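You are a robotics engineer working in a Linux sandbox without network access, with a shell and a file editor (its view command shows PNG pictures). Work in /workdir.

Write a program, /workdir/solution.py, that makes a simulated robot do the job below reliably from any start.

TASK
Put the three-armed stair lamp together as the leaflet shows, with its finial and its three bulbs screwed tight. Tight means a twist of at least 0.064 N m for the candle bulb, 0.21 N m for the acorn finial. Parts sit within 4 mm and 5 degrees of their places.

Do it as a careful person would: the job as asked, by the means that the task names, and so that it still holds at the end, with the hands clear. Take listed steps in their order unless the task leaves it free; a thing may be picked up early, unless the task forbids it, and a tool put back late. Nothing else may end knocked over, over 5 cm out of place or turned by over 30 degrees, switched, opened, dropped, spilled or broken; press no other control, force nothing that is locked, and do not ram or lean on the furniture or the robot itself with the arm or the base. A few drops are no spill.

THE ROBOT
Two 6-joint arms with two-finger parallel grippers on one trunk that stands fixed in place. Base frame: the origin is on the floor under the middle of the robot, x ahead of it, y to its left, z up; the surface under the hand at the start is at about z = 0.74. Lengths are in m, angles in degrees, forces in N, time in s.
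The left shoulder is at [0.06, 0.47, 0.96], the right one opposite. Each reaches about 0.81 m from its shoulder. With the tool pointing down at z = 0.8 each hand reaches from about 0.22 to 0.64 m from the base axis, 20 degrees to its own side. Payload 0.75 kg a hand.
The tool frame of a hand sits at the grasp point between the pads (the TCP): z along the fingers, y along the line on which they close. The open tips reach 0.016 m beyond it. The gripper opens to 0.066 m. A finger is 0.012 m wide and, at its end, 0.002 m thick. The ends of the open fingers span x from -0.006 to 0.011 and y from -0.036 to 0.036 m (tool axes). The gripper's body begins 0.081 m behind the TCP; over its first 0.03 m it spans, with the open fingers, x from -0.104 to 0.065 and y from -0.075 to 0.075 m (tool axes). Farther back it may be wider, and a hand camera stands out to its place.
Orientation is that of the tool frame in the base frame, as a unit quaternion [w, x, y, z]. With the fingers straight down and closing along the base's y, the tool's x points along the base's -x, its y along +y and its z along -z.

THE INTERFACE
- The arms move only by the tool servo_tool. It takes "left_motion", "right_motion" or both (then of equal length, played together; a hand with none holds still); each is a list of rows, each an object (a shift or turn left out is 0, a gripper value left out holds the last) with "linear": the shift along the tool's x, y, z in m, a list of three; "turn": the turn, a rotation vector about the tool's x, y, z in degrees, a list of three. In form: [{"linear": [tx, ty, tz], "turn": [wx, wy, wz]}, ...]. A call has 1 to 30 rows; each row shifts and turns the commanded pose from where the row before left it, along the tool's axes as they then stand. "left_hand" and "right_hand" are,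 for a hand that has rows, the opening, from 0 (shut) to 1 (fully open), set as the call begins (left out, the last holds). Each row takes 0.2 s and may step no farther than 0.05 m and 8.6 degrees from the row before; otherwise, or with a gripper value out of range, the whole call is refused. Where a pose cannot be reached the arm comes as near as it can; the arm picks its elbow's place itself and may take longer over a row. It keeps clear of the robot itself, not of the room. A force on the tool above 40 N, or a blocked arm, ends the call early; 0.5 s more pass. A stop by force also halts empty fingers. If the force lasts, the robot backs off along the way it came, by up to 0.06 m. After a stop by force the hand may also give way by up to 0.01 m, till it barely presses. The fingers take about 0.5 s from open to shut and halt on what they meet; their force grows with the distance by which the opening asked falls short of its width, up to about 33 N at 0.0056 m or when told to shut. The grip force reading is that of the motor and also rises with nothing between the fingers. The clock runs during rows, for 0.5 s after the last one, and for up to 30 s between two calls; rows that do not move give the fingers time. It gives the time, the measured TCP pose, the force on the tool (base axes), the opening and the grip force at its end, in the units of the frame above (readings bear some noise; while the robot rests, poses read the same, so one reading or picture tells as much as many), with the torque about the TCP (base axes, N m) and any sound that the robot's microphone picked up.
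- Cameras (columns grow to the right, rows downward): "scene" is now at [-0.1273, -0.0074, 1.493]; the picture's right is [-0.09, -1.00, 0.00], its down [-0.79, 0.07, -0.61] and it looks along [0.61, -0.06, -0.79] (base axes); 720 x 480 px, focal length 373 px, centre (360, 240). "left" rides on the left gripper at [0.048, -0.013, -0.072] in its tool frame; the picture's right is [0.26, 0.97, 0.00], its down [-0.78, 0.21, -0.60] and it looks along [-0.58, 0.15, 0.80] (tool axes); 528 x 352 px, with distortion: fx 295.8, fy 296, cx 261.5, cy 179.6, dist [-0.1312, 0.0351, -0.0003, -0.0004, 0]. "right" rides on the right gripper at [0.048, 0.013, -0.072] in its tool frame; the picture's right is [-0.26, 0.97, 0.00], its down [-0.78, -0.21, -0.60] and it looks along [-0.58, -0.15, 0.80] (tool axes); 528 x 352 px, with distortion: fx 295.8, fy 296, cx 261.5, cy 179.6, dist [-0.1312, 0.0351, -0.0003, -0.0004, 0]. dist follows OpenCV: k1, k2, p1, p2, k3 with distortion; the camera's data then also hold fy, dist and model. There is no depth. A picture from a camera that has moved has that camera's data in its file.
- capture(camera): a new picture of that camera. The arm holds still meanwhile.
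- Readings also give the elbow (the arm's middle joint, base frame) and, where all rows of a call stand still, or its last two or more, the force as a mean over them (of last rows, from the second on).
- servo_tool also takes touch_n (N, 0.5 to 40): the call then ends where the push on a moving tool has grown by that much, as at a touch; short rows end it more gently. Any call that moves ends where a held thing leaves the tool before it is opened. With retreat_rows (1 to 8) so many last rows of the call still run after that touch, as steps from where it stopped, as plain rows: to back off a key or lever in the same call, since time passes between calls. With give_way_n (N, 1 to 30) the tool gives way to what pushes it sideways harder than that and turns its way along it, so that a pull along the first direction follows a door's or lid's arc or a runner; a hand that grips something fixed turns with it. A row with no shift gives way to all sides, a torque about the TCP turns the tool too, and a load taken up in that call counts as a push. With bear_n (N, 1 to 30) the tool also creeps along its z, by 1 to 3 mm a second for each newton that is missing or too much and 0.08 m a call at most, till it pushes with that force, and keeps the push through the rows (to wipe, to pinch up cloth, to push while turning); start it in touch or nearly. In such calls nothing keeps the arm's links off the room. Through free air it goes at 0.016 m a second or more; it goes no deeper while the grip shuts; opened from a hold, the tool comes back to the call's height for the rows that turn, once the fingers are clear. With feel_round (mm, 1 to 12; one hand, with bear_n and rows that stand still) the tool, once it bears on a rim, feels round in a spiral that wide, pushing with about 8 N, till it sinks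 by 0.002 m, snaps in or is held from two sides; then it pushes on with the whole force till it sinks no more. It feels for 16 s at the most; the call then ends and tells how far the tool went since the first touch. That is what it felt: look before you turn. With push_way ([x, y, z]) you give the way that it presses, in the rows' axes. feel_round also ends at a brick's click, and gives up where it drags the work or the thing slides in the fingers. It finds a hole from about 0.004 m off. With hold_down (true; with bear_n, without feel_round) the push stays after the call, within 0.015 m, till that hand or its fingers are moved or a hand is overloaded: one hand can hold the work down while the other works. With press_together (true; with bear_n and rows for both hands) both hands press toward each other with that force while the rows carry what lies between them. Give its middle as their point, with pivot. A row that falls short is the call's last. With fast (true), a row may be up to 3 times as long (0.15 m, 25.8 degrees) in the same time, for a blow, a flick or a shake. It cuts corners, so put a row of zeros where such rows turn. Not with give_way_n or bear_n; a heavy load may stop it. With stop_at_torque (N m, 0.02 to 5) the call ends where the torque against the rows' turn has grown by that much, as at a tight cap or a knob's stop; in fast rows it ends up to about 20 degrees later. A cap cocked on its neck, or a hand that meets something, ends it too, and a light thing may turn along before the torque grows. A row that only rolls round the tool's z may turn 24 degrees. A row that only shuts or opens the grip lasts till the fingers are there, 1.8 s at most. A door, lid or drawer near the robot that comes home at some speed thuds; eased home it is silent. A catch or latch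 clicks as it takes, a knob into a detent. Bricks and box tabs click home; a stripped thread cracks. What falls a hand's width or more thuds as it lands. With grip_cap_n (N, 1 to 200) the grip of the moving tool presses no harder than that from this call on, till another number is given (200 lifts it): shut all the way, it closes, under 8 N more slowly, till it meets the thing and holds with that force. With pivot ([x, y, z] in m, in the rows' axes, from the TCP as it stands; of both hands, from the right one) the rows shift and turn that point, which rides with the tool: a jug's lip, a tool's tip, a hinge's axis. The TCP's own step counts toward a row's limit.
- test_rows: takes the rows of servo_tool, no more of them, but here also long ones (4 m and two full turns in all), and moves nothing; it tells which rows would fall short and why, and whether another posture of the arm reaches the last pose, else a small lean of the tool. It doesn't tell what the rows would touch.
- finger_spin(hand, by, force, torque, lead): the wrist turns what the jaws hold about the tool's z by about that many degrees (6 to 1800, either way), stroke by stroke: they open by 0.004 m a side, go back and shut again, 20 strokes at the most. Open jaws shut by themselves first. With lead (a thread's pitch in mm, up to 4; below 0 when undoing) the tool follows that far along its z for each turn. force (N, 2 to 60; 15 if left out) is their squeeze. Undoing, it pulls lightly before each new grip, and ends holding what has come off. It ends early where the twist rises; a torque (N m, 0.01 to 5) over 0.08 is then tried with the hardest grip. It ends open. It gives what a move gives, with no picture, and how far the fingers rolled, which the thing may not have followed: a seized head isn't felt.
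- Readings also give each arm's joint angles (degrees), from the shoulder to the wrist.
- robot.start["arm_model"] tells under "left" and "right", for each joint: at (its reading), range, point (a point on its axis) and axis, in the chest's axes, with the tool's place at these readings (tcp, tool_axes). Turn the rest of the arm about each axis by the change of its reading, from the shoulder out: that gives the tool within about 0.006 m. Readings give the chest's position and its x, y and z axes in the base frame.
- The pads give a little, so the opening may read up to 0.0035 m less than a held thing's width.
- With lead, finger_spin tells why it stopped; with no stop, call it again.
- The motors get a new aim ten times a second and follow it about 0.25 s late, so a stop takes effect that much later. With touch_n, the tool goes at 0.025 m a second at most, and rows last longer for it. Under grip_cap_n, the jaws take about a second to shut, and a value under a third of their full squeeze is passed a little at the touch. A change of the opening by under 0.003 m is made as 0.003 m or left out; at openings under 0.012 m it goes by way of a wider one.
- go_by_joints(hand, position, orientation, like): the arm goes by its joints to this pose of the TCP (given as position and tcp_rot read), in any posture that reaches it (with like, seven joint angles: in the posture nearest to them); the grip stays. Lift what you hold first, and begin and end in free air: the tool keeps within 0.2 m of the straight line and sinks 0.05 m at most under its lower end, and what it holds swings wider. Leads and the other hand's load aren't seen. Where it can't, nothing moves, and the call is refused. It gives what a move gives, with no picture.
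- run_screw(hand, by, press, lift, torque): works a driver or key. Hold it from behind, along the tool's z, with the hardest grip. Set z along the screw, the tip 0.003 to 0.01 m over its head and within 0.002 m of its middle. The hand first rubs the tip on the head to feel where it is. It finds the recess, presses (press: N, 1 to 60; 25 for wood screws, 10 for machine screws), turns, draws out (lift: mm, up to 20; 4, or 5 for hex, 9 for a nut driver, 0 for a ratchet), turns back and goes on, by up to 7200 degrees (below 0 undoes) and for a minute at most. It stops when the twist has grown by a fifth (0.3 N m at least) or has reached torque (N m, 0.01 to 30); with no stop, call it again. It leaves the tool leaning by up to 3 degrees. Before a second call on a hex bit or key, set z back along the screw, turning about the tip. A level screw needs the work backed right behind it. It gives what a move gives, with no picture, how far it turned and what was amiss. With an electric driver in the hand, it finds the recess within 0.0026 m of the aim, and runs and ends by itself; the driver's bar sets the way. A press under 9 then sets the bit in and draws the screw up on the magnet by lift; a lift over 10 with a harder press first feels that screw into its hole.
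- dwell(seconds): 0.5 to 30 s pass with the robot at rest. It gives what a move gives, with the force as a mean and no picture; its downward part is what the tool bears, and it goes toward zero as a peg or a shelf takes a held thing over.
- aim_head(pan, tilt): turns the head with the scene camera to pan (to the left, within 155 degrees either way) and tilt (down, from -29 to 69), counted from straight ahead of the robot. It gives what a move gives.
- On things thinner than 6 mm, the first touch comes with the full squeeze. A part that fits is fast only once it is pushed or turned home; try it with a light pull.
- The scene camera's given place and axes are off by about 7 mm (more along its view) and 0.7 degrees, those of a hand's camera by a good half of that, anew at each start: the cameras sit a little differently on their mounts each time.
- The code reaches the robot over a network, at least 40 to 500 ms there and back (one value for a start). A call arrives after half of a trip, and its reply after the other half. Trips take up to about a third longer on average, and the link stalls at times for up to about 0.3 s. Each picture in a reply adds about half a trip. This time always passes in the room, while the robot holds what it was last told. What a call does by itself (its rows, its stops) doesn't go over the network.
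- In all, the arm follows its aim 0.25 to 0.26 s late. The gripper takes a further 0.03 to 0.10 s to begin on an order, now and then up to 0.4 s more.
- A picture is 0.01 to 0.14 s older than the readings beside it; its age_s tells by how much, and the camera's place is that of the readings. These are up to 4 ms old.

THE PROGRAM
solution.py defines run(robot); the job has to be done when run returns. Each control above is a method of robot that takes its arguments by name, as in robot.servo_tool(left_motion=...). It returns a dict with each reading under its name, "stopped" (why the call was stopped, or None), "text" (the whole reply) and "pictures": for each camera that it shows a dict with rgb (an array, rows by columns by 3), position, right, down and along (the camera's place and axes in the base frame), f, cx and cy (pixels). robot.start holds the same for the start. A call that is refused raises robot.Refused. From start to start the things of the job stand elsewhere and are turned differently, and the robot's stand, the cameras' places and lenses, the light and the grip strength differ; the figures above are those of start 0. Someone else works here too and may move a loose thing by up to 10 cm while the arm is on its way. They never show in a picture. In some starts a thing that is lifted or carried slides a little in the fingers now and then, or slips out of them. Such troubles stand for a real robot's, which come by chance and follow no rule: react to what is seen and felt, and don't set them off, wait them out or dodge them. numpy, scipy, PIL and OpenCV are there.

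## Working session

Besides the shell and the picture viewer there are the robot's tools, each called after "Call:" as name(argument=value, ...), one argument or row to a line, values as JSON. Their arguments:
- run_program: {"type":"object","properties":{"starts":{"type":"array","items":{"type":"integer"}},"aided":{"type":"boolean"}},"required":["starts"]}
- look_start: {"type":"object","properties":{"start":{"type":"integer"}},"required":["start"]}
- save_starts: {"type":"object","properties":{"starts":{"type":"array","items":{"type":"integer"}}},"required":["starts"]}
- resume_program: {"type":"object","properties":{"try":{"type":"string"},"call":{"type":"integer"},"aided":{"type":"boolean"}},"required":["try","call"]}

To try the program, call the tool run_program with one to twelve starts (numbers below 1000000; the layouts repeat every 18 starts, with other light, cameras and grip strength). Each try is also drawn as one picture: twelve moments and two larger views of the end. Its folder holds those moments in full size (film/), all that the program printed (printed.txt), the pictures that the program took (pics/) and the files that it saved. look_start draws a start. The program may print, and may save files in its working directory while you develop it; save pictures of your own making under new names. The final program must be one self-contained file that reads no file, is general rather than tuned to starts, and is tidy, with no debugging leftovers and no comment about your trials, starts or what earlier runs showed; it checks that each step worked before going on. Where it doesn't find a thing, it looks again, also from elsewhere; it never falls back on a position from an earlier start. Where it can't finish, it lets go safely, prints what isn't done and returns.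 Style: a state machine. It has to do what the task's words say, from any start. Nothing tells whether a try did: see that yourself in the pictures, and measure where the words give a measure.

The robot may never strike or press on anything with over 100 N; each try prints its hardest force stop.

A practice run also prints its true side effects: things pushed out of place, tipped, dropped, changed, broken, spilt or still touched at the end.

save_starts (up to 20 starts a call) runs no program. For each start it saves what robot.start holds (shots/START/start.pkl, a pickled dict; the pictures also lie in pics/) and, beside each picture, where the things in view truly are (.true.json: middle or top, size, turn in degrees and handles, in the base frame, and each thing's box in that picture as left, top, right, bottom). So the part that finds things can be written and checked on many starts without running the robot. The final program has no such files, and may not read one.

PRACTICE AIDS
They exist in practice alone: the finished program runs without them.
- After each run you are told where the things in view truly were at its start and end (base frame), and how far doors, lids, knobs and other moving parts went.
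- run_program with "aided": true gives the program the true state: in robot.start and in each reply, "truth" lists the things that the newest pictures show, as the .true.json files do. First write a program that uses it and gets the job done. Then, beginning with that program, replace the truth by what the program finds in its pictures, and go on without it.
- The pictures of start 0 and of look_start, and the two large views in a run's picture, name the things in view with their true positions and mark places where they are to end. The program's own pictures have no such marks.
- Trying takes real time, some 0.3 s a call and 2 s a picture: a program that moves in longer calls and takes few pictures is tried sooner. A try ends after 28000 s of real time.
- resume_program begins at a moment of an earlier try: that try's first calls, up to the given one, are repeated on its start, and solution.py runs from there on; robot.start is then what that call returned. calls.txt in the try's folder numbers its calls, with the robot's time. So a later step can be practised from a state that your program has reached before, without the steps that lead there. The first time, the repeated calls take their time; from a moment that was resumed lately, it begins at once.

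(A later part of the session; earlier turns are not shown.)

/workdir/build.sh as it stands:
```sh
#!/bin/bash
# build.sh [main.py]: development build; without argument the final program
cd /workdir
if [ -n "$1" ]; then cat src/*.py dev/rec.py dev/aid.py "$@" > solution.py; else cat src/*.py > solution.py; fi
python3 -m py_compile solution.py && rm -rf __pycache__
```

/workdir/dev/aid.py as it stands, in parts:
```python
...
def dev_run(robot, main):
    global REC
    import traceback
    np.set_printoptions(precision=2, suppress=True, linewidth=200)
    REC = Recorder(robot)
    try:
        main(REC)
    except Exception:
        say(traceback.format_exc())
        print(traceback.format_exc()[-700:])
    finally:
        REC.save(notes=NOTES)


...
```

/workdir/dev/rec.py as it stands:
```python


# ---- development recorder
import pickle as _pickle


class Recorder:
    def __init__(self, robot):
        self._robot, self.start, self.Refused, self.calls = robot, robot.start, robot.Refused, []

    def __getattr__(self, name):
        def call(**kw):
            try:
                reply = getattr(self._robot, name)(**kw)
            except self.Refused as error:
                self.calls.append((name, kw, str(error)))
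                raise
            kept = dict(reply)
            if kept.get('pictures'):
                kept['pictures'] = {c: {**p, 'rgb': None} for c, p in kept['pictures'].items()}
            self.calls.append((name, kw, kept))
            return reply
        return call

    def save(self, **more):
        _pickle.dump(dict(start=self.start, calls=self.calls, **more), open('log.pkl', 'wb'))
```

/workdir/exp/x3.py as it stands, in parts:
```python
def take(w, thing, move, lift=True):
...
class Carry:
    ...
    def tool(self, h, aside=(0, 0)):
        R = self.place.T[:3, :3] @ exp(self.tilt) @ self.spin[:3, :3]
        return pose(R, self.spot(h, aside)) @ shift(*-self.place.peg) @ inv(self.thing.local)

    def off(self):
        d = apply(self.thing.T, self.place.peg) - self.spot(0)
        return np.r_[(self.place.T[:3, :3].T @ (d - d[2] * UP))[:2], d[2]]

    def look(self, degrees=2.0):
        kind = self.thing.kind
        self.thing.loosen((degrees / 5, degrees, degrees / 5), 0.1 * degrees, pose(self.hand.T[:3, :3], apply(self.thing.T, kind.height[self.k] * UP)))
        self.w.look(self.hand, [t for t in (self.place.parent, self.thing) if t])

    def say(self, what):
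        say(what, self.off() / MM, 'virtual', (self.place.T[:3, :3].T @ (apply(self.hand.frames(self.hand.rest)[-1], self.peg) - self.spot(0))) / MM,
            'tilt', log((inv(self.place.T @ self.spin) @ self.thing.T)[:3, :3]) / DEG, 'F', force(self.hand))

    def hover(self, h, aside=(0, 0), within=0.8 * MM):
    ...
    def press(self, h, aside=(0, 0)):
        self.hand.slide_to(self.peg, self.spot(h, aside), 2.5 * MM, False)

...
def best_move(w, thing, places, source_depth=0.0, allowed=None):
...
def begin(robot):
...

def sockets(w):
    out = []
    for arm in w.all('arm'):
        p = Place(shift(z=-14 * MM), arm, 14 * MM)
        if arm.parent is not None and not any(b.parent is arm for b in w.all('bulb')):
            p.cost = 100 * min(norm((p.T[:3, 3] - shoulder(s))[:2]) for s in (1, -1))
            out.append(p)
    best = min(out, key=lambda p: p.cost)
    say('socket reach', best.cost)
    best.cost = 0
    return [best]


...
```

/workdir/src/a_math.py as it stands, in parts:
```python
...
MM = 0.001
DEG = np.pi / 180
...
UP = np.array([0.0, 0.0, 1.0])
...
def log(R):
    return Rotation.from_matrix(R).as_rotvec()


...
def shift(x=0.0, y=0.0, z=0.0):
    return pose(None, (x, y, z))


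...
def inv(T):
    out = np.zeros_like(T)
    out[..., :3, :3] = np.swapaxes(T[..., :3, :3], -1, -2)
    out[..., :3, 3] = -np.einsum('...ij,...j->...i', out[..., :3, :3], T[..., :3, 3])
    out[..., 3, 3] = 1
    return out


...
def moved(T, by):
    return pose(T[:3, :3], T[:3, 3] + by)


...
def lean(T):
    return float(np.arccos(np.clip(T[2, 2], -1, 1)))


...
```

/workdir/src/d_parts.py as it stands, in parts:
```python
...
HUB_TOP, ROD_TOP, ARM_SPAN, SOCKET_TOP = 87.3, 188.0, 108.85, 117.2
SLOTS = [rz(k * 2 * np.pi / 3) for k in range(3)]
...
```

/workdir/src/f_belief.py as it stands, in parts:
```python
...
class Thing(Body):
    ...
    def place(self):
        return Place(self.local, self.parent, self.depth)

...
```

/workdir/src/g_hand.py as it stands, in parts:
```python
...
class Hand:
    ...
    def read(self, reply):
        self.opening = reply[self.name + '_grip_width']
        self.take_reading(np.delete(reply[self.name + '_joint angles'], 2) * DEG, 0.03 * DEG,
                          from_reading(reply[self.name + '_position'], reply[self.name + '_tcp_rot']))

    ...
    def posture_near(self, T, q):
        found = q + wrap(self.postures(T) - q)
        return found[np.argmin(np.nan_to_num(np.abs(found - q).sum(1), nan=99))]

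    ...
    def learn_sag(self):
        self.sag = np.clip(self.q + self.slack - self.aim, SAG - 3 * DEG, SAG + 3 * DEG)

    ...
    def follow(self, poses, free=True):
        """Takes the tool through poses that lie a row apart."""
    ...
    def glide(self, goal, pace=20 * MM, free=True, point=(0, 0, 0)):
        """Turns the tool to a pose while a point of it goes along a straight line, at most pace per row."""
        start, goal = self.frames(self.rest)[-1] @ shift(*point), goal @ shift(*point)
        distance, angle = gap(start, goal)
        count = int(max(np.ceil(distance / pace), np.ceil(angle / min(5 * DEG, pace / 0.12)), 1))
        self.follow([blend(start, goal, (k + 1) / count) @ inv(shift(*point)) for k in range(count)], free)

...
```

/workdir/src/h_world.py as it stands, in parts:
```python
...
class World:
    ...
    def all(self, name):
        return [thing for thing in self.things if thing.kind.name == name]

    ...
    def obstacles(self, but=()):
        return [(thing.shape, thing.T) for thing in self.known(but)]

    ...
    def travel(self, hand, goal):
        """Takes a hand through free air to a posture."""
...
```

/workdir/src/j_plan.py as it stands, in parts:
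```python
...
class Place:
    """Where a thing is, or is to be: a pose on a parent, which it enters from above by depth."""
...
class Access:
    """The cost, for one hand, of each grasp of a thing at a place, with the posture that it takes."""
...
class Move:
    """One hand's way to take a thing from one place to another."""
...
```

```bash
cd /workdir; python3 dev/lg.py 013_start30 | cut -c1-190 | head -90
```

```text
21 take arm left pitch 0.0 yaw 180.0 cost 0.06 [ -5.17  18.22 121.52  -8.58  39.39  34.49]
28 settled [-0.1  -0.24 -0.12  0.34  0.29  0.43]
30 grip 20.4 33.2
32 in hand [ 1.16  0.26 -0.25 -0.48 -0.28  0.71] sag [ 0.05  0.79  0.81  0.38 -0.18 -0.66]
32 put arm yaw 180.0 [ 40.74  28.91  89.52  -6.83  61.1  -55.68]
40   funnel [ 2.73 -3.01 29.78] virtual [ 2.71 -3.   29.78] tilt [-8.58 -7.92 -0.23] F [ 0.3 -2.1 -0.6]
41   funnel [ 1.61 -2.99 28.04] virtual [ 1.6  -2.98 28.04] tilt [-8.89 -7.81 -0.09] F [ 1.1 -0.4 -1.1]
42   funnel [ 1.87 -1.89 25.36] virtual [ 1.86 -1.89 25.36] tilt [-8.93 -7.7  -0.18] F [ 0.8 -1.7 -0.6]
43   funnel [ 2.24 -2.2  23.55] virtual [ 2.23 -2.2  23.55] tilt [-9.18 -7.55 -0.27] F [ 0.4 -2.  -0.5]
44   funnel [ 2.92 -1.61 21.97] virtual [ 2.9  -1.6  21.97] tilt [-9.22 -7.59 -0.38] F [-0.7 -0.4 -0.2]
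45 dipped [ 4.17 -1.06 18.58] virtual [ 2.47 -2.5  19.3 ] tilt [-8.82 -7.91 -0.32] F [-3.8  2.2  0. ]
46 cornered [ 1.18 -0.07 17.98] virtual [-1.77  1.75 18.32] tilt [-8.89 -7.96  0.31] F [ 2.1 -1.5 -0.3]
47 pressed [ 1.42 -0.62 14.69] virtual [-1.78  1.75 14.8 ] tilt [-9.22 -7.92  0.4 ] F [ 0.2  0.5 -0.1]
48 seen [ 0.21 -0.4  17.1 ] virtual [-3.18  2.11 17.42] tilt [-9.39 -6.18  0.16] F [ 0.2  0.5 -0.1]
49 upright [ 0.6   0.83 11.84] virtual [-0.19  0.   12.9 ] tilt [-0.24 -1.97  0.09] F [-2.8  2.  -2.2]
50 seen [ 0.2   0.03 13.7 ] virtual [-0.68 -0.78 14.54] tilt [-0.27 -0.92  0.55] F [-2.8  2.  -2.2]
51 rocked [ 1.18  0.84 -3.12] virtual [-0.09 -0.04  1.96] tilt [ 0.42 -1.68  0.  ] F [-0.7  0.  -0.2]
52 seen [0.05 0.92 0.63] virtual [-1.53  0.57  5.88] tilt [ 0.05  0.62 -0.74] F [-0.7  0.  -0.2]
53 seen [0.06 1.08 0.85] virtual [-1.54  0.74  6.12] tilt [-0.14  0.76 -0.98] F [-0.7  0.  -0.2]
53 truth [([0.419, 0.154, 0.824], 85.0, 1, [0.791, 0.858])]
57 released [ 1.27  0.39 -1.84] [-0.55  2.03 -0.25] [([0.419, 0.154, 0.824], 86.0, 2, [0.789, 0.858])]
57 take arm left pitch 0.0 yaw 195.0 cost 0.43 [  16.72   29.58   97.74   -5.81   55.88 -155.27]
66 settled [ 0.24 -0.85  0.28  0.05 -0.11 -0.21]
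68 grip 19.7 32.7
70 in hand [ 0.15 -0.75 -0.44 -0.33 -0.1  -0.16] sag [-0.02  1.29  0.82  0.11 -0.29 -0.29]
70 put arm yaw 195.0 [ 62.3   37.65  73.96  -6.38  68.08 101.02]
81   funnel [ 2.5  -1.92 27.13] virtual [ 2.53 -1.89 27.13] tilt [-7.4  -8.03  0.17] F [ 1.1 -3.4  0.7]
82   funnel [ 2.71 -3.05 23.06] virtual [ 2.73 -3.03 23.05] tilt [-7.45 -8.03  0.25] F [ 2.3 -3.6 -0.7]
83 dipped [ 2.54 -2.03 20.66] virtual [ 2.51 -2.47 19.33] tilt [-7.1  -7.99  0.25] F [ 2.  -4.   1.6]
84 cornered [ 1.78  0.05 18.23] virtual [-1.75  1.75 18.29] tilt [-7.23 -8.25 -0.06] F [-4.6  4.8 -1.4]
85 pressed [ 2.07  0.58 17.87] virtual [-1.74  1.8  14.85] tilt [-6.96 -8.29  0.39] F [-2.2  0.6  2. ]
86 seen [-0.99  0.85 23.48] virtual [-4.65  1.89 20.56] tilt [-7.39 -4.77  0.26] F [-2.2  0.6  2. ]
91   funnel [ 2.01 -2.31 28.75] virtual [ 2.03 -2.29 28.75] tilt [-7.93 -7.56  0.26] F [ 2.9 -5.4 -0.2]
92   funnel [ 2.98 -2.66 25.94] virtual [ 3.01 -2.64 25.94] tilt [-7.85 -7.58  0.36] F [ 4. -6.  0.]
93   funnel [ 3.18 -1.65 24.37] virtual [ 3.2  -1.63 24.37] tilt [-7.54 -7.57  0.42] F [ 1.6 -3.8  0.6]
94   funnel [ 2.63 -1.53 23.72] virtual [ 2.65 -1.52 23.72] tilt [-7.43 -7.5   0.36] F [ 2.2 -5.  -0.2]
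95   funnel [ 2.54 -1.43 23.73] virtual [ 2.56 -1.41 23.73] tilt [-7.41 -7.51  0.32] F [ 1.5 -4.   0.1]
96   funnel [ 2.82 -4.45 18.59] virtual [ 2.83 -4.44 18.59] tilt [-7.78 -7.58  0.34] F [ 2.5 -4.9  0.2]
97   funnel [ 2.48 -5.96 18.91] virtual [ 2.49 -5.95 18.91] tilt [-8.11 -7.7   0.35] F [-1.2  1.2 -2.2]
98 dipped [ 1.67 -1.25 23.43] virtual [ 2.5  -2.51 19.3 ] tilt [-7.26 -7.56  0.45] F [-3.3  4.3 -1. ]
99 cornered [-2.28  1.83 22.38] virtual [-1.77  1.73 18.28] tilt [-7.38 -7.58  0.37] F [-3.2  5.2 -0.8]
100 pressed [-2.82  5.12 21.13] virtual [-1.75  1.78 14.83] tilt [-6.69 -7.49  0.42] F [-0.2  0.4 -0.8]
101 seen [-4.91  5.72 25.05] virtual [-3.8   2.7  18.76] tilt [-7.28 -4.82 -0.05] F [-0.2  0.4 -0.8]
107   funnel [ 2.5  -1.08 31.47] virtual [ 2.52 -1.07 31.47] tilt [-6.99 -7.44  0.19] F [ 1.5 -3.3 -0.5]
108   funnel [ 2.81 -2.65 28.68] virtual [ 2.83 -2.64 28.68] tilt [-7.17 -7.51  0.24] F [ 3.2 -4.7 -0.6]
109   funnel [ 2.71 -2.57 24.97] virtual [ 2.73 -2.56 24.97] tilt [-6.99 -7.43  0.3 ] F [ 3.1 -4.  -1. ]
110   funnel [ 2.39 -2.3  23.21] virtual [ 2.41 -2.29 23.21] tilt [-6.8  -7.4   0.39] F [ 2.3 -2.6 -0.9]
111 dipped [ 3.66 -2.74 18.85] virtual [ 2.5  -2.48 19.32] tilt [-6.69 -7.37  0.43] F [ 2.6 -2.9  0.4]
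112 cornered [ 1.79 -0.1  19.19] virtual [-1.75  1.74 18.3 ] tilt [-6.74 -7.6   0.18] F [-4.5  4.7 -1.4]
113 pressed [ 2.38  1.25 17.65] virtual [-1.74  1.77 14.82] tilt [-6.35 -7.64  0.36] F [-0.6 -0.7  1.3]
114 seen [-0.12  0.78 21.53] virtual [-3.88  1.37 18.8 ] tilt [-7.69 -4.94  0.19] F [-0.6 -0.7  1.3]
118   funnel [ 1.42 -0.69 31.12] virtual [ 1.45 -0.68 31.12] tilt [-8.34 -7.99  0.2 ] F [ 4.  -6.2 -1.3]
119   funnel [ 1.89 -2.87 26.71] virtual [ 1.91 -2.86 26.71] tilt [-8.51 -8.01  0.42] F [ 4.  -5.6 -2.4]
120   funnel [ 1.91 -2.79 24.15] virtual [ 1.93 -2.78 24.15] tilt [-8.3  -7.98  0.61] F [ 2.  -4.2 -1.6]
121   funnel [ 1.89 -2.04 23.92] virtual [ 1.91 -2.03 23.92] tilt [-8.09 -7.93  0.63] F [ 2.5 -2.6 -1.1]
122   funnel [ 2.12 -1.9  22.53] virtual [ 2.14 -1.89 22.53] tilt [-7.98 -7.92  0.69] F [ 3.1 -3.9 -1.6]
123 dipped [ 2.51 -1.67 21.1 ] virtual [ 2.51 -2.49 19.31] tilt [-7.82 -7.86  0.75] F [ 1.9 -2.9  0.5]
124 cornered [ 0.91  0.77 20.62] virtual [-1.75  1.74 18.3 ] tilt [-7.69 -7.9   0.3 ] F [-4.   4.2 -1.7]
125 pressed [ 1.12  1.8  19.9 ] virtual [-1.74  1.77 14.82] tilt [-7.39 -7.87  0.59] F [-0.4  0.5  1.7]
126 seen [-0.03  0.89 21.34] virtual [-2.72  0.58 16.39] tilt [-8.01 -6.77  0.95] F [-0.4  0.5  1.7]
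128 FAILED 1 not in
128 Traceback (most recent call last):
  File "solution.py", line 1856, in dev_run
    main(REC)
    ~~~~^^^^^
  File "solution.py", line 2203, in main
       run_steps(robot, [*[lambda w, k=k: fit_arm(w, k) for k in range(3)],
       ~~~~~~~~~^^^^^^^^^^^^^^^^^^^^^^^^^^^^^^^^^^^^^^^^^^^^^^^^^^^^^^^^^^^
                         lambda w: stack(w, 'cover', HUB_TOP), lambda w: stack(w, 'column', HUB_TOP + 28),
                         ^^^^^^^^^^^^^^^^^^^^^^^^^^^^^^^^^^^^^^^^^^^^^^^^^^^^^^^^^^^^^^^^^^^^^^^^^^^^^^^^^
    ...<3 lines>...
    lambda w: bulb(w, 2), lambda w: screw(w, w.all('bulb')[2], .085, 2.8, 15),
    ^^^^^^^^^^^^^^^^^^^^^^^^^^^^^^^^^^^^^^^^^^^^^^^^^^^^^^^^^^^^^^^^^^^^^^^^^^
                         lambda w: shade(w, 0)])
                         ^^^^^^^^^^^^^^^^^^^^^^^
  File "solution.py", line 2177, in run_steps
    step(w)
    ~~~~^^^
  File "solution.py", line 2203, in <lambda>
    run_steps(robot, [*[lambda w, k=k: fit_arm(w, k) for k in range(3)],
                                       ~~~~~~~^^^^^^
  File "solution.py", line 2121, in fit_arm
    transfer(w, w.all('arm')[k], slots, 22 * MM)
    ~~~~~~~~^^^^^^^^^^^^^^^^^^^^^^^^^^^^^^^^^^^^
  File "solution.py", line 2130, in transfer
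    assert put(w, thing, move), 'not in'
           ~~~^^^^^^^^^^^^^^^^
AssertionError: not in
```

```bash
cd /workdir && python3 dev/lg.py 013_start26 | cut -c1-190 | head -24; echo; python3 dev/lg.py 013_start29 18 29 -c -f | cut -c1-190 | head -40
```

```text
4 no leaflet
19 take arm left pitch -30.0 yaw 210.0 cost 2.03 [-22.51  60.48  59.87  46.84  84.78 153.46]
30 settled [-0.58 -0.5  -0.38 -1.07 -0.18  0.65]
32 grip 20.0 25.1
34 in hand [-0.26  0.26  0.2   0.5   0.39  0.05] sag [ 0.02  2.42  0.07 -0.3   0.08  0.08]
34 put arm yaw 210.0 [35.18 41.25 73.04 -2.56 96.83 -4.83]
42   funnel [ 2.58 -2.57 27.54] virtual [ 2.58 -2.56 27.54] tilt [-7.75 -8.34  0.48] F [-3.6  2.5 -0.5]
43   funnel [ 1.4  -3.3  25.57] virtual [ 1.39 -3.29 25.57] tilt [-8.02 -7.93  0.43] F [ 1.8 -0.6 -0.5]
44   funnel [ 2.35 -2.87 23.45] virtual [ 2.34 -2.86 23.45] tilt [-7.98 -8.    0.45] F [ 1.9 -0.6  0.2]
45   funnel [ 3.06 -2.22 21.45] virtual [ 3.06 -2.21 21.45] tilt [-7.96 -8.09  0.44] F [ 2.3 -1.3 -0.7]
46 dipped [ 2.5  -3.17 19.12] virtual [ 2.48 -2.51 19.37] tilt [-8.24 -7.8   0.66] F [ 2.  -1.1  1. ]
47 cornered [ 1.51 -0.08 17.07] virtual [-1.73  1.73 18.31] tilt [-7.92 -8.56  0.89] F [-3.4  5.2 -0.8]
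48 pressed [ 1.47 -0.14 16.97] virtual [-1.76  1.75 14.84] tilt [-7.97 -8.55  0.92] F [-0.3  1.4  1.8]
49 seen [ 0.18 -0.09 18.89] virtual [-3.16  1.78 17.11] tilt [-8.89 -7.02  0.63] F [-0.3  1.4  1.8]
54   funnel [ 0.94 -3.64 31.16] virtual [ 0.92 -3.62 31.17] tilt [-8.28 -7.87  0.36] F [ 0.8 -0.7 -0.2]
55   funnel [ 2.98 -2.29 27.24] virtual [ 2.97 -2.28 27.24] tilt [-8.12 -8.14  0.31] F [ 2.2 -2.3 -0.9]
56   funnel [ 2.85 -2.46 24.09] virtual [ 2.84 -2.45 24.1 ] tilt [-8.32 -7.9   0.23] F [ 1.2 -1.4 -1.1]
57   funnel [ 2.52 -2.1  22.39] virtual [ 2.51 -2.09 22.39] tilt [-8.39 -7.79  0.4 ] F [ 1.8 -1.2  0. ]
58 dipped [ 2.69 -2.61 20.89] virtual [ 2.5  -2.49 19.3 ] tilt [-8.53 -7.78  0.35] F [ 0.1 -0.6  0.8]
59 cornered [ 1.34  0.52 17.79] virtual [-1.73  1.73 18.3 ] tilt [-8.13 -8.52  0.64] F [-4.4  5.3 -1.3]
60 pressed [ 1.36  0.53 17.24] virtual [-1.77  1.75 14.84] tilt [-8.11 -8.55  0.63] F [-1.   2.1  2. ]
61 seen [ 0.39  0.58 18.52] virtual [-2.81  1.7  16.51] tilt [-8.9  -7.39  0.42] F [-1.   2.1  2. ]
66   funnel [ 0.78 -3.84 32.84] virtual [ 0.75 -3.82 32.84] tilt [-8.32 -7.53  0.3 ] F [ 2.8 -2.8 -1. ]
67   funnel [ 3.35 -1.92 28.  ] virtual [ 3.33 -1.9  28.01] tilt [-8.1  -7.89  0.23] F [ 3.7 -3.2 -1.2]

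18 > capture right
18   fit foot#3 s0.85 n155 [0.9 0.6 0.  0.6 2.3 0.9] sig [0.3 0.4 0.5 2.6 2.2 2.6]
18   fit bulb holder#2 s0.91 n124 [ 0.1 -0.6  0.3  1.2 -1.3  1.1] sig [0.2 0.3 0.3 1.8 1.3 1.3]
18   fit shade#4 s0.72 n191 [ 0.   0.5 -0.  -0.3 -1.   1.3] sig [0.2 0.2 1.  0.9 1.1 1. ]
18   fit shade#5 s0.85 n151 [ 0.   0.6 -0.  -0.7 -0.2 -0.2] sig [0.2 0.2 1.  1.2 0.8 1. ]
18   fit bulb#12 s0.82 n59 [ 0.   0.5 -1.7 -0.1 -1.  -0.7] sig [0.2 0.2 1.3 1.  1.1 0.7]
18   fit bulb#11 s0.82 n57 [ 0.   0.4 -0.7  0.5 -0.6 -0.8] sig [0.2 0.2 1.2 0.9 0.8 0.8]
18   fit column#14 s0.89 n60 [ 0.4  0.1  0.  -0.4 -0.  -0.4] sig [0.2 0.2 1.  0.8 1.  1. ]
19 > go_by_joints right rows0 {} t23 p[ 322.7 -445.5 1065.3] F[2.5 0.8 0.8] M[ 0.03 -0.03  0.03] w66.0 g0 
19 take arm left pitch 37.5 yaw 240.0 cost 2.86 [  12.97   29.72  106.33  -25.59   42.43 -147.58]
20 > servo_tool left rows4 {'left_hand': 0.6545454545454545, 'grip_cap_n': 200} t25 p[ 320.9  446.8 1064.3] F[ 1.1 -0.7  0.9] M[-0.04  0.    0.  ] w43.0 g0 
21 > go_by_joints left rows0 {} t27 p[418.4 442.2 962.9] F[-2.6  1.4 -0.5] M[0.01 0.06 0.03] w43.0 g0 
22 > go_by_joints left rows0 {} t29 p[478.1 416.7 830.5] F[-1.6  0.7  1.3] M[-0.06  0.02  0.05] w43.0 g0 
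23 > capture left
23   fit arm holder#1 s0.63 n214 [-1.   0.4  0.1 -1.   0.9  0.9] sig [0.3 0.4 0.4 2.3 2.  1.6]
23   fit arm#8 s0.81 n206 [ 0.4 -0.7  0.2  0.4 -0.4  0.5] sig [0.6 0.7 0.5 1.1 0.6 1.2]
23   fit arm#7 s0.80 n483 [-0.7  0.8 -0.5 -0.1 -1.5  1. ] sig [0.7 0.8 0.7 1.3 1.  1.5]
24 > servo_tool left rows3 {} t31 p[481.6 421.2 811.3] F[-1.3  0.1  2. ] M[0.03 0.01 0.01] w43.0 g0 
25 > capture left
25   fit arm holder#1 s0.68 n208 [-0.7  0.5  0.2 -0.   0.1  0.2] sig [0.2 0.2 0.2 0.6 0.5 0.6]
25   fit arm#8 s0.82 n96 [ 0.4 -0.1  0.   0.6  0.3  0.8] sig [0.4 0.5 0.3 0.4 0.4 0.6]
25   fit arm#7 s0.75 n512 [-0.1  0.4 -0.1  0.  -0.7  0.4] sig [0.3 0.4 0.2 0.4 0.4 0.6]
26 > servo_tool left rows6 {} t33 p[485.  431.4 784.6] F[-3.   0.3  1. ] M[-0.01  0.06 -0.03] w43.0 g0 
26 settled [-0.03 -0.02  0.25 -0.12  0.49  1.35]
27 > servo_tool left rows4 {'left_hand': 0.0, 'grip_cap_n': 200} t35 p[485.5 431.7 784.5] F[-3.1 -0.4  0.5] M[-0.03 -0.03  0.02] w20.0 g33 
28 > servo_tool left rows3 {} t36 p[485.8 431.6 784.5] F[-2.9 -0.7  0.7] M[-0.06 -0.02 -0.03] w20.0 g33 
28 grip 20.0 32.8
29 > servo_tool left rows7 {} t39 p[484.5 432.9 828.4] F[-0.3  0.1 -1.9] M[ 0.   -0.04  0.01] w0.0 g20 stopped in row 7 (left hand): the held thing left the tool; the commanded pose is now t
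29 FAILED 0 the left hand was stopped: stopped in row 7 (left hand): the held thing left the tool; the commanded pose is now the measured one
29 Traceback (most recent call last):
  File "solution.py", line 1856, in dev_run
    main(REC)
    ~~~~^^^^^
  File "solution.py", line 2203, in main
       run_steps(robot, [*[lambda w, k=k: fit_arm(w, k) for k in range(3)],
       ~~~~~~~~~^^^^^^^^^^^^^^^^^^^^^^^^^^^^^^^^^^^^^^^^^^^^^^^^^^^^^^^^^^^
                         lambda w: stack(w, 'cover', HUB_TOP), lambda w: stack(w, 'column', HUB_TOP + 28),
                         ^^^^^^^^^^^^^^^^^^^^^^^^^^^^^^^^^^^^^^^^^^^^^^^^^^^^^^^^^^^^^^^^^^^^^^^^^^^^^^^^^
    ...<3 lines>...
    lambda w: bulb(w, 2), lambda w: screw(w, w.all('bulb')[2], .085, 2.8, 15),
```

```bash
cd /workdir && python3 - <<'P'
s=open('exp/x3.py').read()
i=s.index('def sockets(w):')
s=s[:i]+'''def sweep(c, keys, dither=0.0):
    """keys: (rows, h, ax, ay, roll, pitch) in mm/deg; the first is the start."""
    poses, n = [], 0
    for a, b in zip(keys, keys[1:]):
        for k in range(b[0]):
            v = np.array(a[1:]) + (np.array(b[1:]) - a[1:]) * (k + 1) / b[0]
            n += 1
            c.tilt = np.array([v[3], v[4], dither * np.sin(n * np.pi / 3)]) * DEG
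            poses.append(c.tool(c.place.depth + v[0] * MM, v[1:3] * MM))
    c.hand.follow(poses, False)


def trial(c, name):
    depth = c.place.depth
    t = 9 if name == 'C' else 13
    c.tilt = np.array([-t, -t, 0]) * DEG
    inside = np.array([3.5, -3.5]) * MM
    c.hover(depth + 4 * MM, inside, 1.8 * MM)
    c.press(depth - 6 * MM, inside); c.say('dipped')
    c.press(depth - 7 * MM, -0.7 * inside); c.say('cornered')
    c.look(); c.say('seen')
    first = c.off() / MM
    p = log((inv(c.place.T) @ c.thing.T)[:3, :3])[1] / DEG
    if name == 'A':
        sweep(c, [(0, -5, -2.5, 2.5, -t, p), (12, -7, -2, 2, -4, -5), (6, -10, 0, 0, 0, -2)], 1.5)
    elif name == 'B':
        sweep(c, [(0, -5, -2.5, 2.5, -t, p), (9, -6, -2, 2, -2, p), (3, -7, -2, 0, 0, p), (12, -10, -1, 0, 0, -2)], 1.5)
    elif name == 'C':
        sweep(c, [(0, -5, -2.5, 2.5, -t, p), (6, -7, -2, 2, -4, -5), (4, -10, 0, 0, 0, -2)], 0)
    elif name == 'D':
        sweep(c, [(0, -5, -2.5, 2.5, -t, p), (6, -7, -2, 2, -4, -5), (4, -10, 0, 0, 0, -2)], 0)
    c.say('upright')
    c.look(); c.say('seen')
    say('RESULT', name, first, c.off() / MM, log((inv(c.place.T) @ c.thing.T)[:3, :3]) / DEG, c.thing.kind.yaw[c.k] / DEG, c.thing.kind.pitch[c.k] / DEG)
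    c.tilt = np.zeros(3)
    c.hand.glide(moved(c.hand.T, 24 * MM * UP), 4 * MM, False)
    c.hand.learn_sag()
    c.look(4)


def main(robot):
    w = begin(robot)
    foot = w.all('foot')[0]
    slots = [Place(T @ shift(ARM_SPAN * MM, 0, SOCKET_TOP * MM), foot, 20.8 * MM, np.array([-96, 7.8, -50.7]) * MM) for T in SLOTS]
    arms = [a for a in w.all('arm') if lean(a.T) < .3]
    for a in arms:
        a.depth = 22 * MM
    move, thing = min([(m, a) for m, a in [(best_move(w, a, slots, 22 * MM), a) for a in arms]], key=lambda o: o[0].cost)
    take(w, thing, move)
    for slot in slots:
        allowed = np.arange(len(thing.kind.grasps)) == move.take
        target = Access(w, move.hand, thing, slot, w.obstacles([thing]), allowed)
        if not target.open:
            continue
        m = Move(thing.kind, move.source, target)
        c = Carry(w, thing, m)
        w.travel(c.hand, c.hand.posture_near(c.tool(slot.depth + 28 * MM), c.q))
        c.look()
        for name in 'ABCDDCBA':
            trial(c, name)


def run(robot):
    dev_run(robot, main)
'''
open('exp/x5.py','w').write(s)
s=open('dev/aid.py').read()
s=s.replace("print(traceback.format_exc()[-700:])","print(traceback.format_exc().splitlines()[-1][:200])")
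open('dev/aid.py','w').write(s)
P
./build.sh exp/x5.py && python3 dev/mock.py 12 | grep -E "RESULT|Error|Trace|take" | head -5 | cut -c1-200
```

```text
21 take arm left pitch 0.0 yaw 180.0 cost 0.04 [ -7.88  18.66 120.01  -2.04  42.65  32.81]
47 RESULT A [-2.35  2.3  13.38] [ 0.03 -0.01 10.36] [-0.05 -1.98 -0.03] 180.0 0.0
59 RESULT B [-2.34  2.29 13.38] [-0.98 -0.03 10.34] [-0.06 -2.01 -0.02] 180.0 0.0
71 RESULT C [-2.32  2.37 13.36] [ 0.07  0.02 10.34] [-0.07 -2.01 -0.04] 180.0 0.0
83 RESULT D [-2.35  2.26 13.32] [ 0.01 -0.12 10.27] [-0.05 -2.03  0.01] 180.0 0.0
```

Call:
run_program(
  starts=[30,26,33,19],
  aided=true,
)

```text
start 30: the program ran to its end; ended at 189 s after 113 calls; force stops 0; side effects: none; picture: runs/014_start30/film.png
truly, at the start (base frame, m): lamp foot middle [0.413, 0.08, 0.834], turned 115.0 degrees; lamp arm middle [0.428, 0.544, 0.771], turned -140.0 degrees; fluted shade middle [0.259, -0.119, 0.78], turned -97.0 degrees; lamp arm middle [0.437, 0.368, 0.785], turned -6.0 degrees; fluted shade middle [0.583, -0.216, 0.78], turned -152.0 degrees; lamp arm middle [0.538, 0.481, 0.771], turned -85.0 degrees; fluted shade middle [0.288, -0.267, 0.78], turned 153.0 degrees; hub cover middle [0.286, 0.348, 0.754], turned -104.0 degrees; turned column middle [0.278, 0.246, 0.77], turned 36.0 degrees; candle bulb middle [0.51, -0.362, 0.753], turned -180.0 degrees; candle bulb middle [0.264, -0.004, 0.753], turned 108.0 degrees; candle bulb middle [0.487, -0.231, 0.753], turned 167.0 degrees; acorn finial middle [0.352, -0.362, 0.754], turned -91.0 degrees; leaflet middle [0.641, 0.078, 0.873], turned -92.0 degrees; bulb holder middle [0.39, -0.2, 0.75], turned -90.0 degrees; arm holder middle [0.431, 0.369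, 0.757], turned -96.0 degrees
truly, at the end (base frame, m): lamp foot middle [0.41, 0.079, 0.834], turned 107.0 degrees; lamp arm middle [0.338, 0.058, 0.834], turned -163.0 degrees; fluted shade middle [0.259, -0.119, 0.78], turned -97.0 degrees; lamp arm middle [0.437, 0.368, 0.785], turned -6.0 degrees; fluted shade middle [0.583, -0.216, 0.78], turned -152.0 degrees; fluted shade middle [0.288, -0.267, 0.78], turned 153.0 degrees; hub cover middle [0.286, 0.348, 0.754], turned -104.0 degrees; turned column middle [0.278, 0.246, 0.77], turned 36.0 degrees; candle bulb middle [0.51, -0.362, 0.753], turned -180.0 degrees; candle bulb middle [0.264, -0.004, 0.753], turned 108.0 degrees; candle bulb middle [0.487, -0.231, 0.753], turned 167.0 degrees; acorn finial middle [0.352, -0.362, 0.754], turned -91.0 degrees; bulb holder middle [0.39, -0.2, 0.75], turned -90.0 degrees; leaflet middle [0.641, 0.078, 0.873], turned -92.0 degrees; arm holder middle [0.431, 0.369, 0.757], turned -96.0 degrees
<run_path>.Trouble: the left hand was stopped: stopped in row 5 (left hand): the held thing left the tool; the commanded pose is now the measured one

start 26: the program ran to its end; ended at 204 s after 139 calls; force stops 1, the hardest at 40 N; side effects: lamp arm2 is still touched; lamp foot is still touched; picture: runs/014_start26/film.png
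truly, at the start (base frame, m): lamp foot middle [0.435, 0.135, 0.834], turned 19.0 degrees; lamp arm middle [0.537, 0.522, 0.763], turned -33.0 degrees; fluted shade middle [0.301, -0.3, 0.78], turned 53.0 degrees; lamp arm middle [0.457, 0.431, 0.785], turned -6.0 degrees; fluted shade middle [0.43, -0.363, 0.78], turned -46.0 degrees; lamp arm middle [0.449, 0.352, 0.785], turned -6.0 degrees; fluted shade middle [0.585, -0.209, 0.78], turned -167.0 degrees; hub cover middle [0.286, 0.31, 0.754], turned -52.0 degrees; turned column middle [0.306, 0.501, 0.77], turned 174.0 degrees; candle bulb middle [0.478, -0.206, 0.753], turned 137.0 degrees; candle bulb middle [0.411, -0.28, 0.753], turned -77.0 degrees; candle bulb middle [0.27, 0.052, 0.753], turned 135.0 degrees; acorn finial middle [0.308, -0.166, 0.754], turned 39.0 degrees; bulb holder middle [0.39, -0.15, 0.75], turned -90.0 degrees
truly, at the end (base frame, m): lamp foot middle [0.442, 0.123, 0.834], turned 24.0 degrees; lamp arm middle [0.537, 0.522, 0.763], turned -33.0 degrees; fluted shade middle [0.301, -0.3, 0.78], turned 53.0 degrees; lamp arm middle [0.457, 0.431, 0.785], turned -6.0 degrees; fluted shade middle [0.43, -0.363, 0.78], turned -46.0 degrees; lamp arm middle [0.411, 0.19, 0.852], turned 105.0 degrees; fluted shade middle [0.585, -0.209, 0.78], turned -167.0 degrees; hub cover middle [0.286, 0.31, 0.754], turned -52.0 degrees; turned column middle [0.306, 0.501, 0.77], turned 174.0 degrees; candle bulb middle [0.478, -0.206, 0.753], turned 137.0 degrees; candle bulb middle [0.411, -0.28, 0.753], turned -77.0 degrees; candle bulb middle [0.27, 0.052, 0.753], turned 135.0 degrees; acorn finial middle [0.308, -0.166, 0.754], turned 39.0 degrees; arm holder middle [0.451, 0.432, 0.757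], turned -96.0 degrees; leaflet middle [0.654, 0.13, 0.873], turned -90.0 degrees; bulb holder middle [0.39, -0.15, 0.75], turned -90.0 degrees
<run_path>.Trouble: the left hand was stopped: stopped in row 18 (left hand): the force on the tool passed its limit at 40 N (the readings are from after the stop); the commanded pose is now the measu

start 33: the program ran to its end; ended at 209 s after 131 calls; force stops 0; side effects: lamp arm1 is still touched; picture: runs/014_start33/film.png
truly, at the start (base frame, m): lamp foot middle [0.446, 0.074, 0.834], turned 4.0 degrees; lamp arm middle [0.316, 0.454, 0.771], turned -10.0 degrees; fluted shade middle [0.308, -0.09, 0.78], turned 114.0 degrees; lamp arm middle [0.45, 0.342, 0.785], turned 0.0 degrees; fluted shade middle [0.267, -0.307, 0.78], turned -42.0 degrees; lamp arm middle [0.453, 0.17, 0.759], turned 174.0 degrees; fluted shade middle [0.623, -0.351, 0.78], turned 56.0 degrees; hub cover middle [0.268, 0.2, 0.754], turned -171.0 degrees; turned column middle [0.456, 0.567, 0.77], turned 90.0 degrees; candle bulb middle [0.45, -0.046, 0.753], turned -109.0 degrees; candle bulb middle [0.579, -0.201, 0.753], turned -20.0 degrees; candle bulb middle [0.41, -0.374, 0.753], turned -109.0 degrees; acorn finial middle [0.382, -0.046, 0.754], turned -99.0 degrees; bulb holder middle [0.39, -0.2, 0.75], turned -90.0 degrees; arm holder middle [0.444, 0.342, 0.757], turned -90.0 degrees; leaflet middle [0.654, 0.08, 0.873], turned -90.0 degrees
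truly, at the end (base frame, m): lamp foot middle [0.447, 0.074, 0.834], turned 3.0 degrees; lamp arm middle [0.316, 0.454, 0.771], turned -10.0 degrees; fluted shade middle [0.308, -0.09, 0.78], turned 114.0 degrees; lamp arm middle [0.438, 0.143, 0.854], turned 94.0 degrees; fluted shade middle [0.267, -0.307, 0.78], turned -42.0 degrees; lamp arm middle [0.453, 0.17, 0.759], turned 174.0 degrees; fluted shade middle [0.623, -0.351, 0.78], turned 56.0 degrees; hub cover middle [0.268, 0.2, 0.754], turned -171.0 degrees; candle bulb middle [0.45, -0.046, 0.753], turned -109.0 degrees; candle bulb middle [0.579, -0.201, 0.753], turned -20.0 degrees; candle bulb middle [0.41, -0.374, 0.753], turned -109.0 degrees; acorn finial middle [0.382, -0.046, 0.754], turned -99.0 degrees; arm holder middle [0.442, 0.343, 0.757], turned -91.0 degrees; leaflet middle [0.654, 0.08, 0.873], turned -90.0 degrees; bulb holder middle [0.39, -0.2, 0.75], turned -90.0 degrees
<run_path>.Trouble: the left arm cannot follow that path

start 19: the program ran to its end; ended at 77 s after 62 calls; force stops 0; side effects: lamp arm0 is still touched; picture: runs/014_start19/film.png
truly, at the start (base frame, m): lamp foot middle [0.422, 0.01, 0.834], turned -83.0 degrees; lamp arm middle [0.49, 0.486, 0.771], turned -86.0 degrees; fluted shade middle [0.323, -0.254, 0.78], turned 109.0 degrees; lamp arm middle [0.608, 0.325, 0.771], turned -104.0 degrees; fluted shade middle [0.424, -0.478, 0.78], turned -167.0 degrees; lamp arm middle [0.342, 0.342, 0.771], turned -9.0 degrees; fluted shade middle [0.646, -0.287, 0.78], turned 163.0 degrees; hub cover middle [0.331, 0.211, 0.754], turned 173.0 degrees; turned column middle [0.385, 0.465, 0.77], turned 95.0 degrees; candle bulb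 middle [0.341, -0.346, 0.753], turned -113.0 degrees; candle bulb middle [0.506, -0.178, 0.753], turned -121.0 degrees; candle bulb middle [0.324, -0.134, 0.753], turned -10.0 degrees; acorn finial middle [0.544, 0.053, 0.754], turned 158.0 degrees; bulb holder middle [0.44, -0.25, 0.75], turned -90.0 degrees; arm holder middle [0.462, 0.297, 0.757], turned -89.0 degrees; leaflet middle [0.704, 0.03, 0.873], turned -90.0 degrees
truly, at the end (base frame, m): lamp foot middle [0.422, 0.01, 0.834], turned -83.0 degrees; lamp arm middle [0.386, 0.075, 0.856], turned 141.0 degrees; fluted shade middle [0.323, -0.254, 0.78], turned 109.0 degrees; lamp arm middle [0.608, 0.325, 0.771], turned -104.0 degrees; fluted shade middle [0.424, -0.478, 0.78], turned -167.0 degrees; lamp arm middle [0.342, 0.342, 0.771], turned -9.0 degrees; fluted shade middle [0.646, -0.287, 0.78], turned 163.0 degrees; hub cover middle [0.331, 0.211, 0.754], turned 173.0 degrees; turned column middle [0.385, 0.465, 0.77], turned 95.0 degrees; candle bulb middle [0.341, -0.346, 0.753], turned -113.0 degrees; candle bulb middle [0.506, -0.178, 0.753], turned -121.0 degrees; candle bulb middle [0.324, -0.134, 0.753], turned -10.0 degrees; arm holder middle [0.462, 0.297, 0.757], turned -89.0 degrees; leaflet middle [0.704, 0.03, 0.873], turned -90.0 degrees; bulb holder middle [0.44, -0.25, 0.75], turned -90.0 degrees
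<run_path>.Trouble: the left arm cannot follow that path
```

```bash
cd /workdir && for s in 30 26 33 19; do echo == $s; python3 dev/lg.py 014_start$s | grep -E "RESULT|take" | cut -c1-150; done; python3 dev/lg.py 014_start30 30 62 | grep -v funnel | cut -c1-150; python3 dev/lg.py 014_start30 104 113 | grep -v funnel | cut -c1-150 | head
```

```text
== 30
20 take arm left pitch 0.0 yaw 180.0 cost 0.05 [ -5.79  18.61 120.71  -6.93  40.8   32.24]
46 RESULT A [ 0.09 -0.64 16.53] [-0.56 -0.27 17.71] [-0.34  4.46 -1.27] 180.0 0.0
60 RESULT B [ 0.45 -0.44 17.24] [-0.63  0.38 15.5 ] [-1.14  0.76 -0.32] 180.0 0.0
74 RESULT C [-0.39 -0.48 18.26] [-0.91 -0.01 14.18] [-0.42  2.39 -0.2 ] 180.0 0.0
94 RESULT D [-1.57  2.   27.59] [-0.33  5.78 22.17] [ 1.3  -2.04 -0.68] 180.0 0.0
110 RESULT D [ 0.32 -0.32 18.17] [-0.31 -0.34 12.74] [ 0.09  0.09 -0.16] 180.0 0.0
== 26
19 take arm left pitch 0.0 yaw 195.0 cost 0.33 [  15.08   32.14   93.31    1.4    58.88 -155.33]
49 RESULT A [ 1.03 -1.74 17.43] [ 0.34 -0.96 13.93] [-0.92  1.05  0.05] 195.0 0.0
63 RESULT B [ 1.07 -2.11 17.52] [-0.19 -1.27 10.78] [-0.86  1.41 -0.2 ] 195.0 0.0
80 RESULT C [ 0.11 -1.93 18.02] [-0.01 -1.77 13.49] [-0.09 -1.48 -0.15] 195.0 0.0
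95 RESULT D [ 0.32 -2.06 17.96] [ 0.42 -0.6  10.94] [-0.76 -1.54  0.12] 195.0 0.0
109 RESULT D [ 1.22  1.71 15.81] [ 0.16 -0.85 10.43] [-0.82 -0.09  0.91] 195.0 0.0
122 RESULT C [ 0.43 -1.55 18.69] [ 0.38 -0.92  9.43] [-0.3  -1.79  0.29] 195.0 0.0
== 33
21 take arm left pitch 0.0 yaw 195.0 cost 0.34 [  15.63   31.38   94.13    2.51   56.7  -154.75]
47 RESULT A [ 1.13 -1.83 17.35] [ 0.64 -1.24 12.83] [-0.78 -0.16  0.45] 195.0 0.0
61 RESULT B [ 1.26 -1.76 17.94] [ 0.6  -2.54 12.13] [-0.64  1.59  0.43] 195.0 0.0
74 RESULT C [ 0.71 -1.73 18.88] [ 0.51 -0.78 16.21] [-1.42 -0.11  0.53] 195.0 0.0
88 RESULT D [ 1.04 -1.42 18.12] [ 0.85 -0.46 11.17] [-0.01 -1.92  0.2 ] 195.0 0.0
105 RESULT D [ 1.02 -1.82 17.39] [ 0.4  -0.63 10.59] [-0.82 -0.04  0.44] 195.0 0.0
119 RESULT C [ 0.62 -1.27 18.33] [ 1.03  0.02 12.1 ] [-0.73 -0.98  0.22] 195.0 0.0
== 19
20 take arm left pitch 0.0 yaw 180.0 cost 0.09 [  1.89  29.06 100.83   2.47  48.17 100.1 ]
46 RESULT A [ 4.84  2.49 10.19] [ 2.47 -0.14  4.02] [-0.17 -2.72  0.05] 180.0 0.0
60 RESULT B [-4.48  0.74 19.54] [ 0.06 -0.15  4.8 ] [-0.14 -2.5  -0.6 ] 180.0 0.0
30 in hand [ 1.05  0.57 -0.45  0.13 -0.24  0.21] sag [ 0.05  1.07  0.68  0.17  0.09 -0.33]
42 dipped [ 3.94 -4.53 13.88] virtual [ 3.48 -3.45 14.88] tilt [-13.73 -12.67   1.03] F [ 2.6 -4.2  1. ]
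43 cornered [ 4.22 -1.79 10.72] virtual [-2.47  2.47 13.83] tilt [-14.05 -12.96   0.5 ] F [-7.1  7.2  0.7]
44 seen [ 0.09 -0.64 16.53] virtual [-6.49  3.53 19.65] tilt [-14.3   -8.99   0.01] F [-7.1  7.2  0.7]
45 upright [ 3.4  -1.21  6.97] virtual [-0.    0.2  11.07] tilt [-0.09 -1.97 -0.66] F [ 2.5 -5.9 -0.9]
46 seen [-0.56 -0.27 17.71] virtual [-3.95  1.06 21.75] tilt [-0.34  4.46 -1.27] F [ 2.5 -5.9 -0.9]
46 RESULT A [ 0.09 -0.64 16.53] [-0.56 -0.27 17.71] [-0.34  4.46 -1.27] 180.0 0.0
56 dipped [ 3.36 -2.87 17.74] virtual [ 3.55 -3.53 14.85] tilt [-12.63 -13.27   0.95] F [ 0.9 -2.4  2.2]
57 cornered [ 1.56 -0.06 16.35] virtual [-2.41  2.41 13.84] tilt [-13.24 -13.42   0.49] F [-6.7  7.7  0.1]
58 seen [ 0.45 -0.44 17.24] virtual [-3.33  1.97 14.67] tilt [-13.99 -12.59   0.48] F [-6.7  7.7  0.1]
59 upright [ 1.65 -0.53 10.37] virtual [-0.99  0.07 10.99] tilt [-0.13 -2.25  0.2 ] F [-0.6  0.6 -0.8]
60 seen [-0.63  0.38 15.5 ] virtual [-3.07  0.67 15.87] tilt [-1.14  0.76 -0.32] F [-0.6  0.6 -0.8]
60 RESULT B [ 0.45 -0.44 17.24] [-0.63  0.38 15.5 ] [-1.14  0.76 -0.32] 180.0 0.0
106 dipped [ 3.29 -4.04 15.18] virtual [ 3.54 -3.48 14.83] tilt [-13.44 -13.36  -0.45] F [ 2.1 -5.   0.4]
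107 cornered [ 3.1  -0.76 15.32] virtual [-2.41  2.46 13.81] tilt [-13.7  -13.71  -0.97] F [-6.5  6.8  0.3]
108 seen [ 0.32 -0.32 18.17] virtual [-5.03  2.68 16.72] tilt [-13.18 -11.42  -0.83] F [-6.5  6.8  0.3]
109 upright [2.35 0.26 8.7 ] virtual [ 0.02  0.2  10.9 ] tilt [-0.42 -2.24 -0.24] F [ 2.8 -5.5 -2.3]
110 seen [-0.31 -0.34 12.74] virtual [-2.02 -0.03 14.34] tilt [ 0.09  0.09 -0.16] F [ 2.8 -5.5 -2.3]
110 RESULT D [ 0.32 -0.32 18.17] [-0.31 -0.34 12.74] [ 0.09  0.09 -0.16] 180.0 0.0
113 Traceback (most recent call last):
  File "solution.py", line 1856, in dev_run
    main(REC)
    ~~~~^^^^^
```

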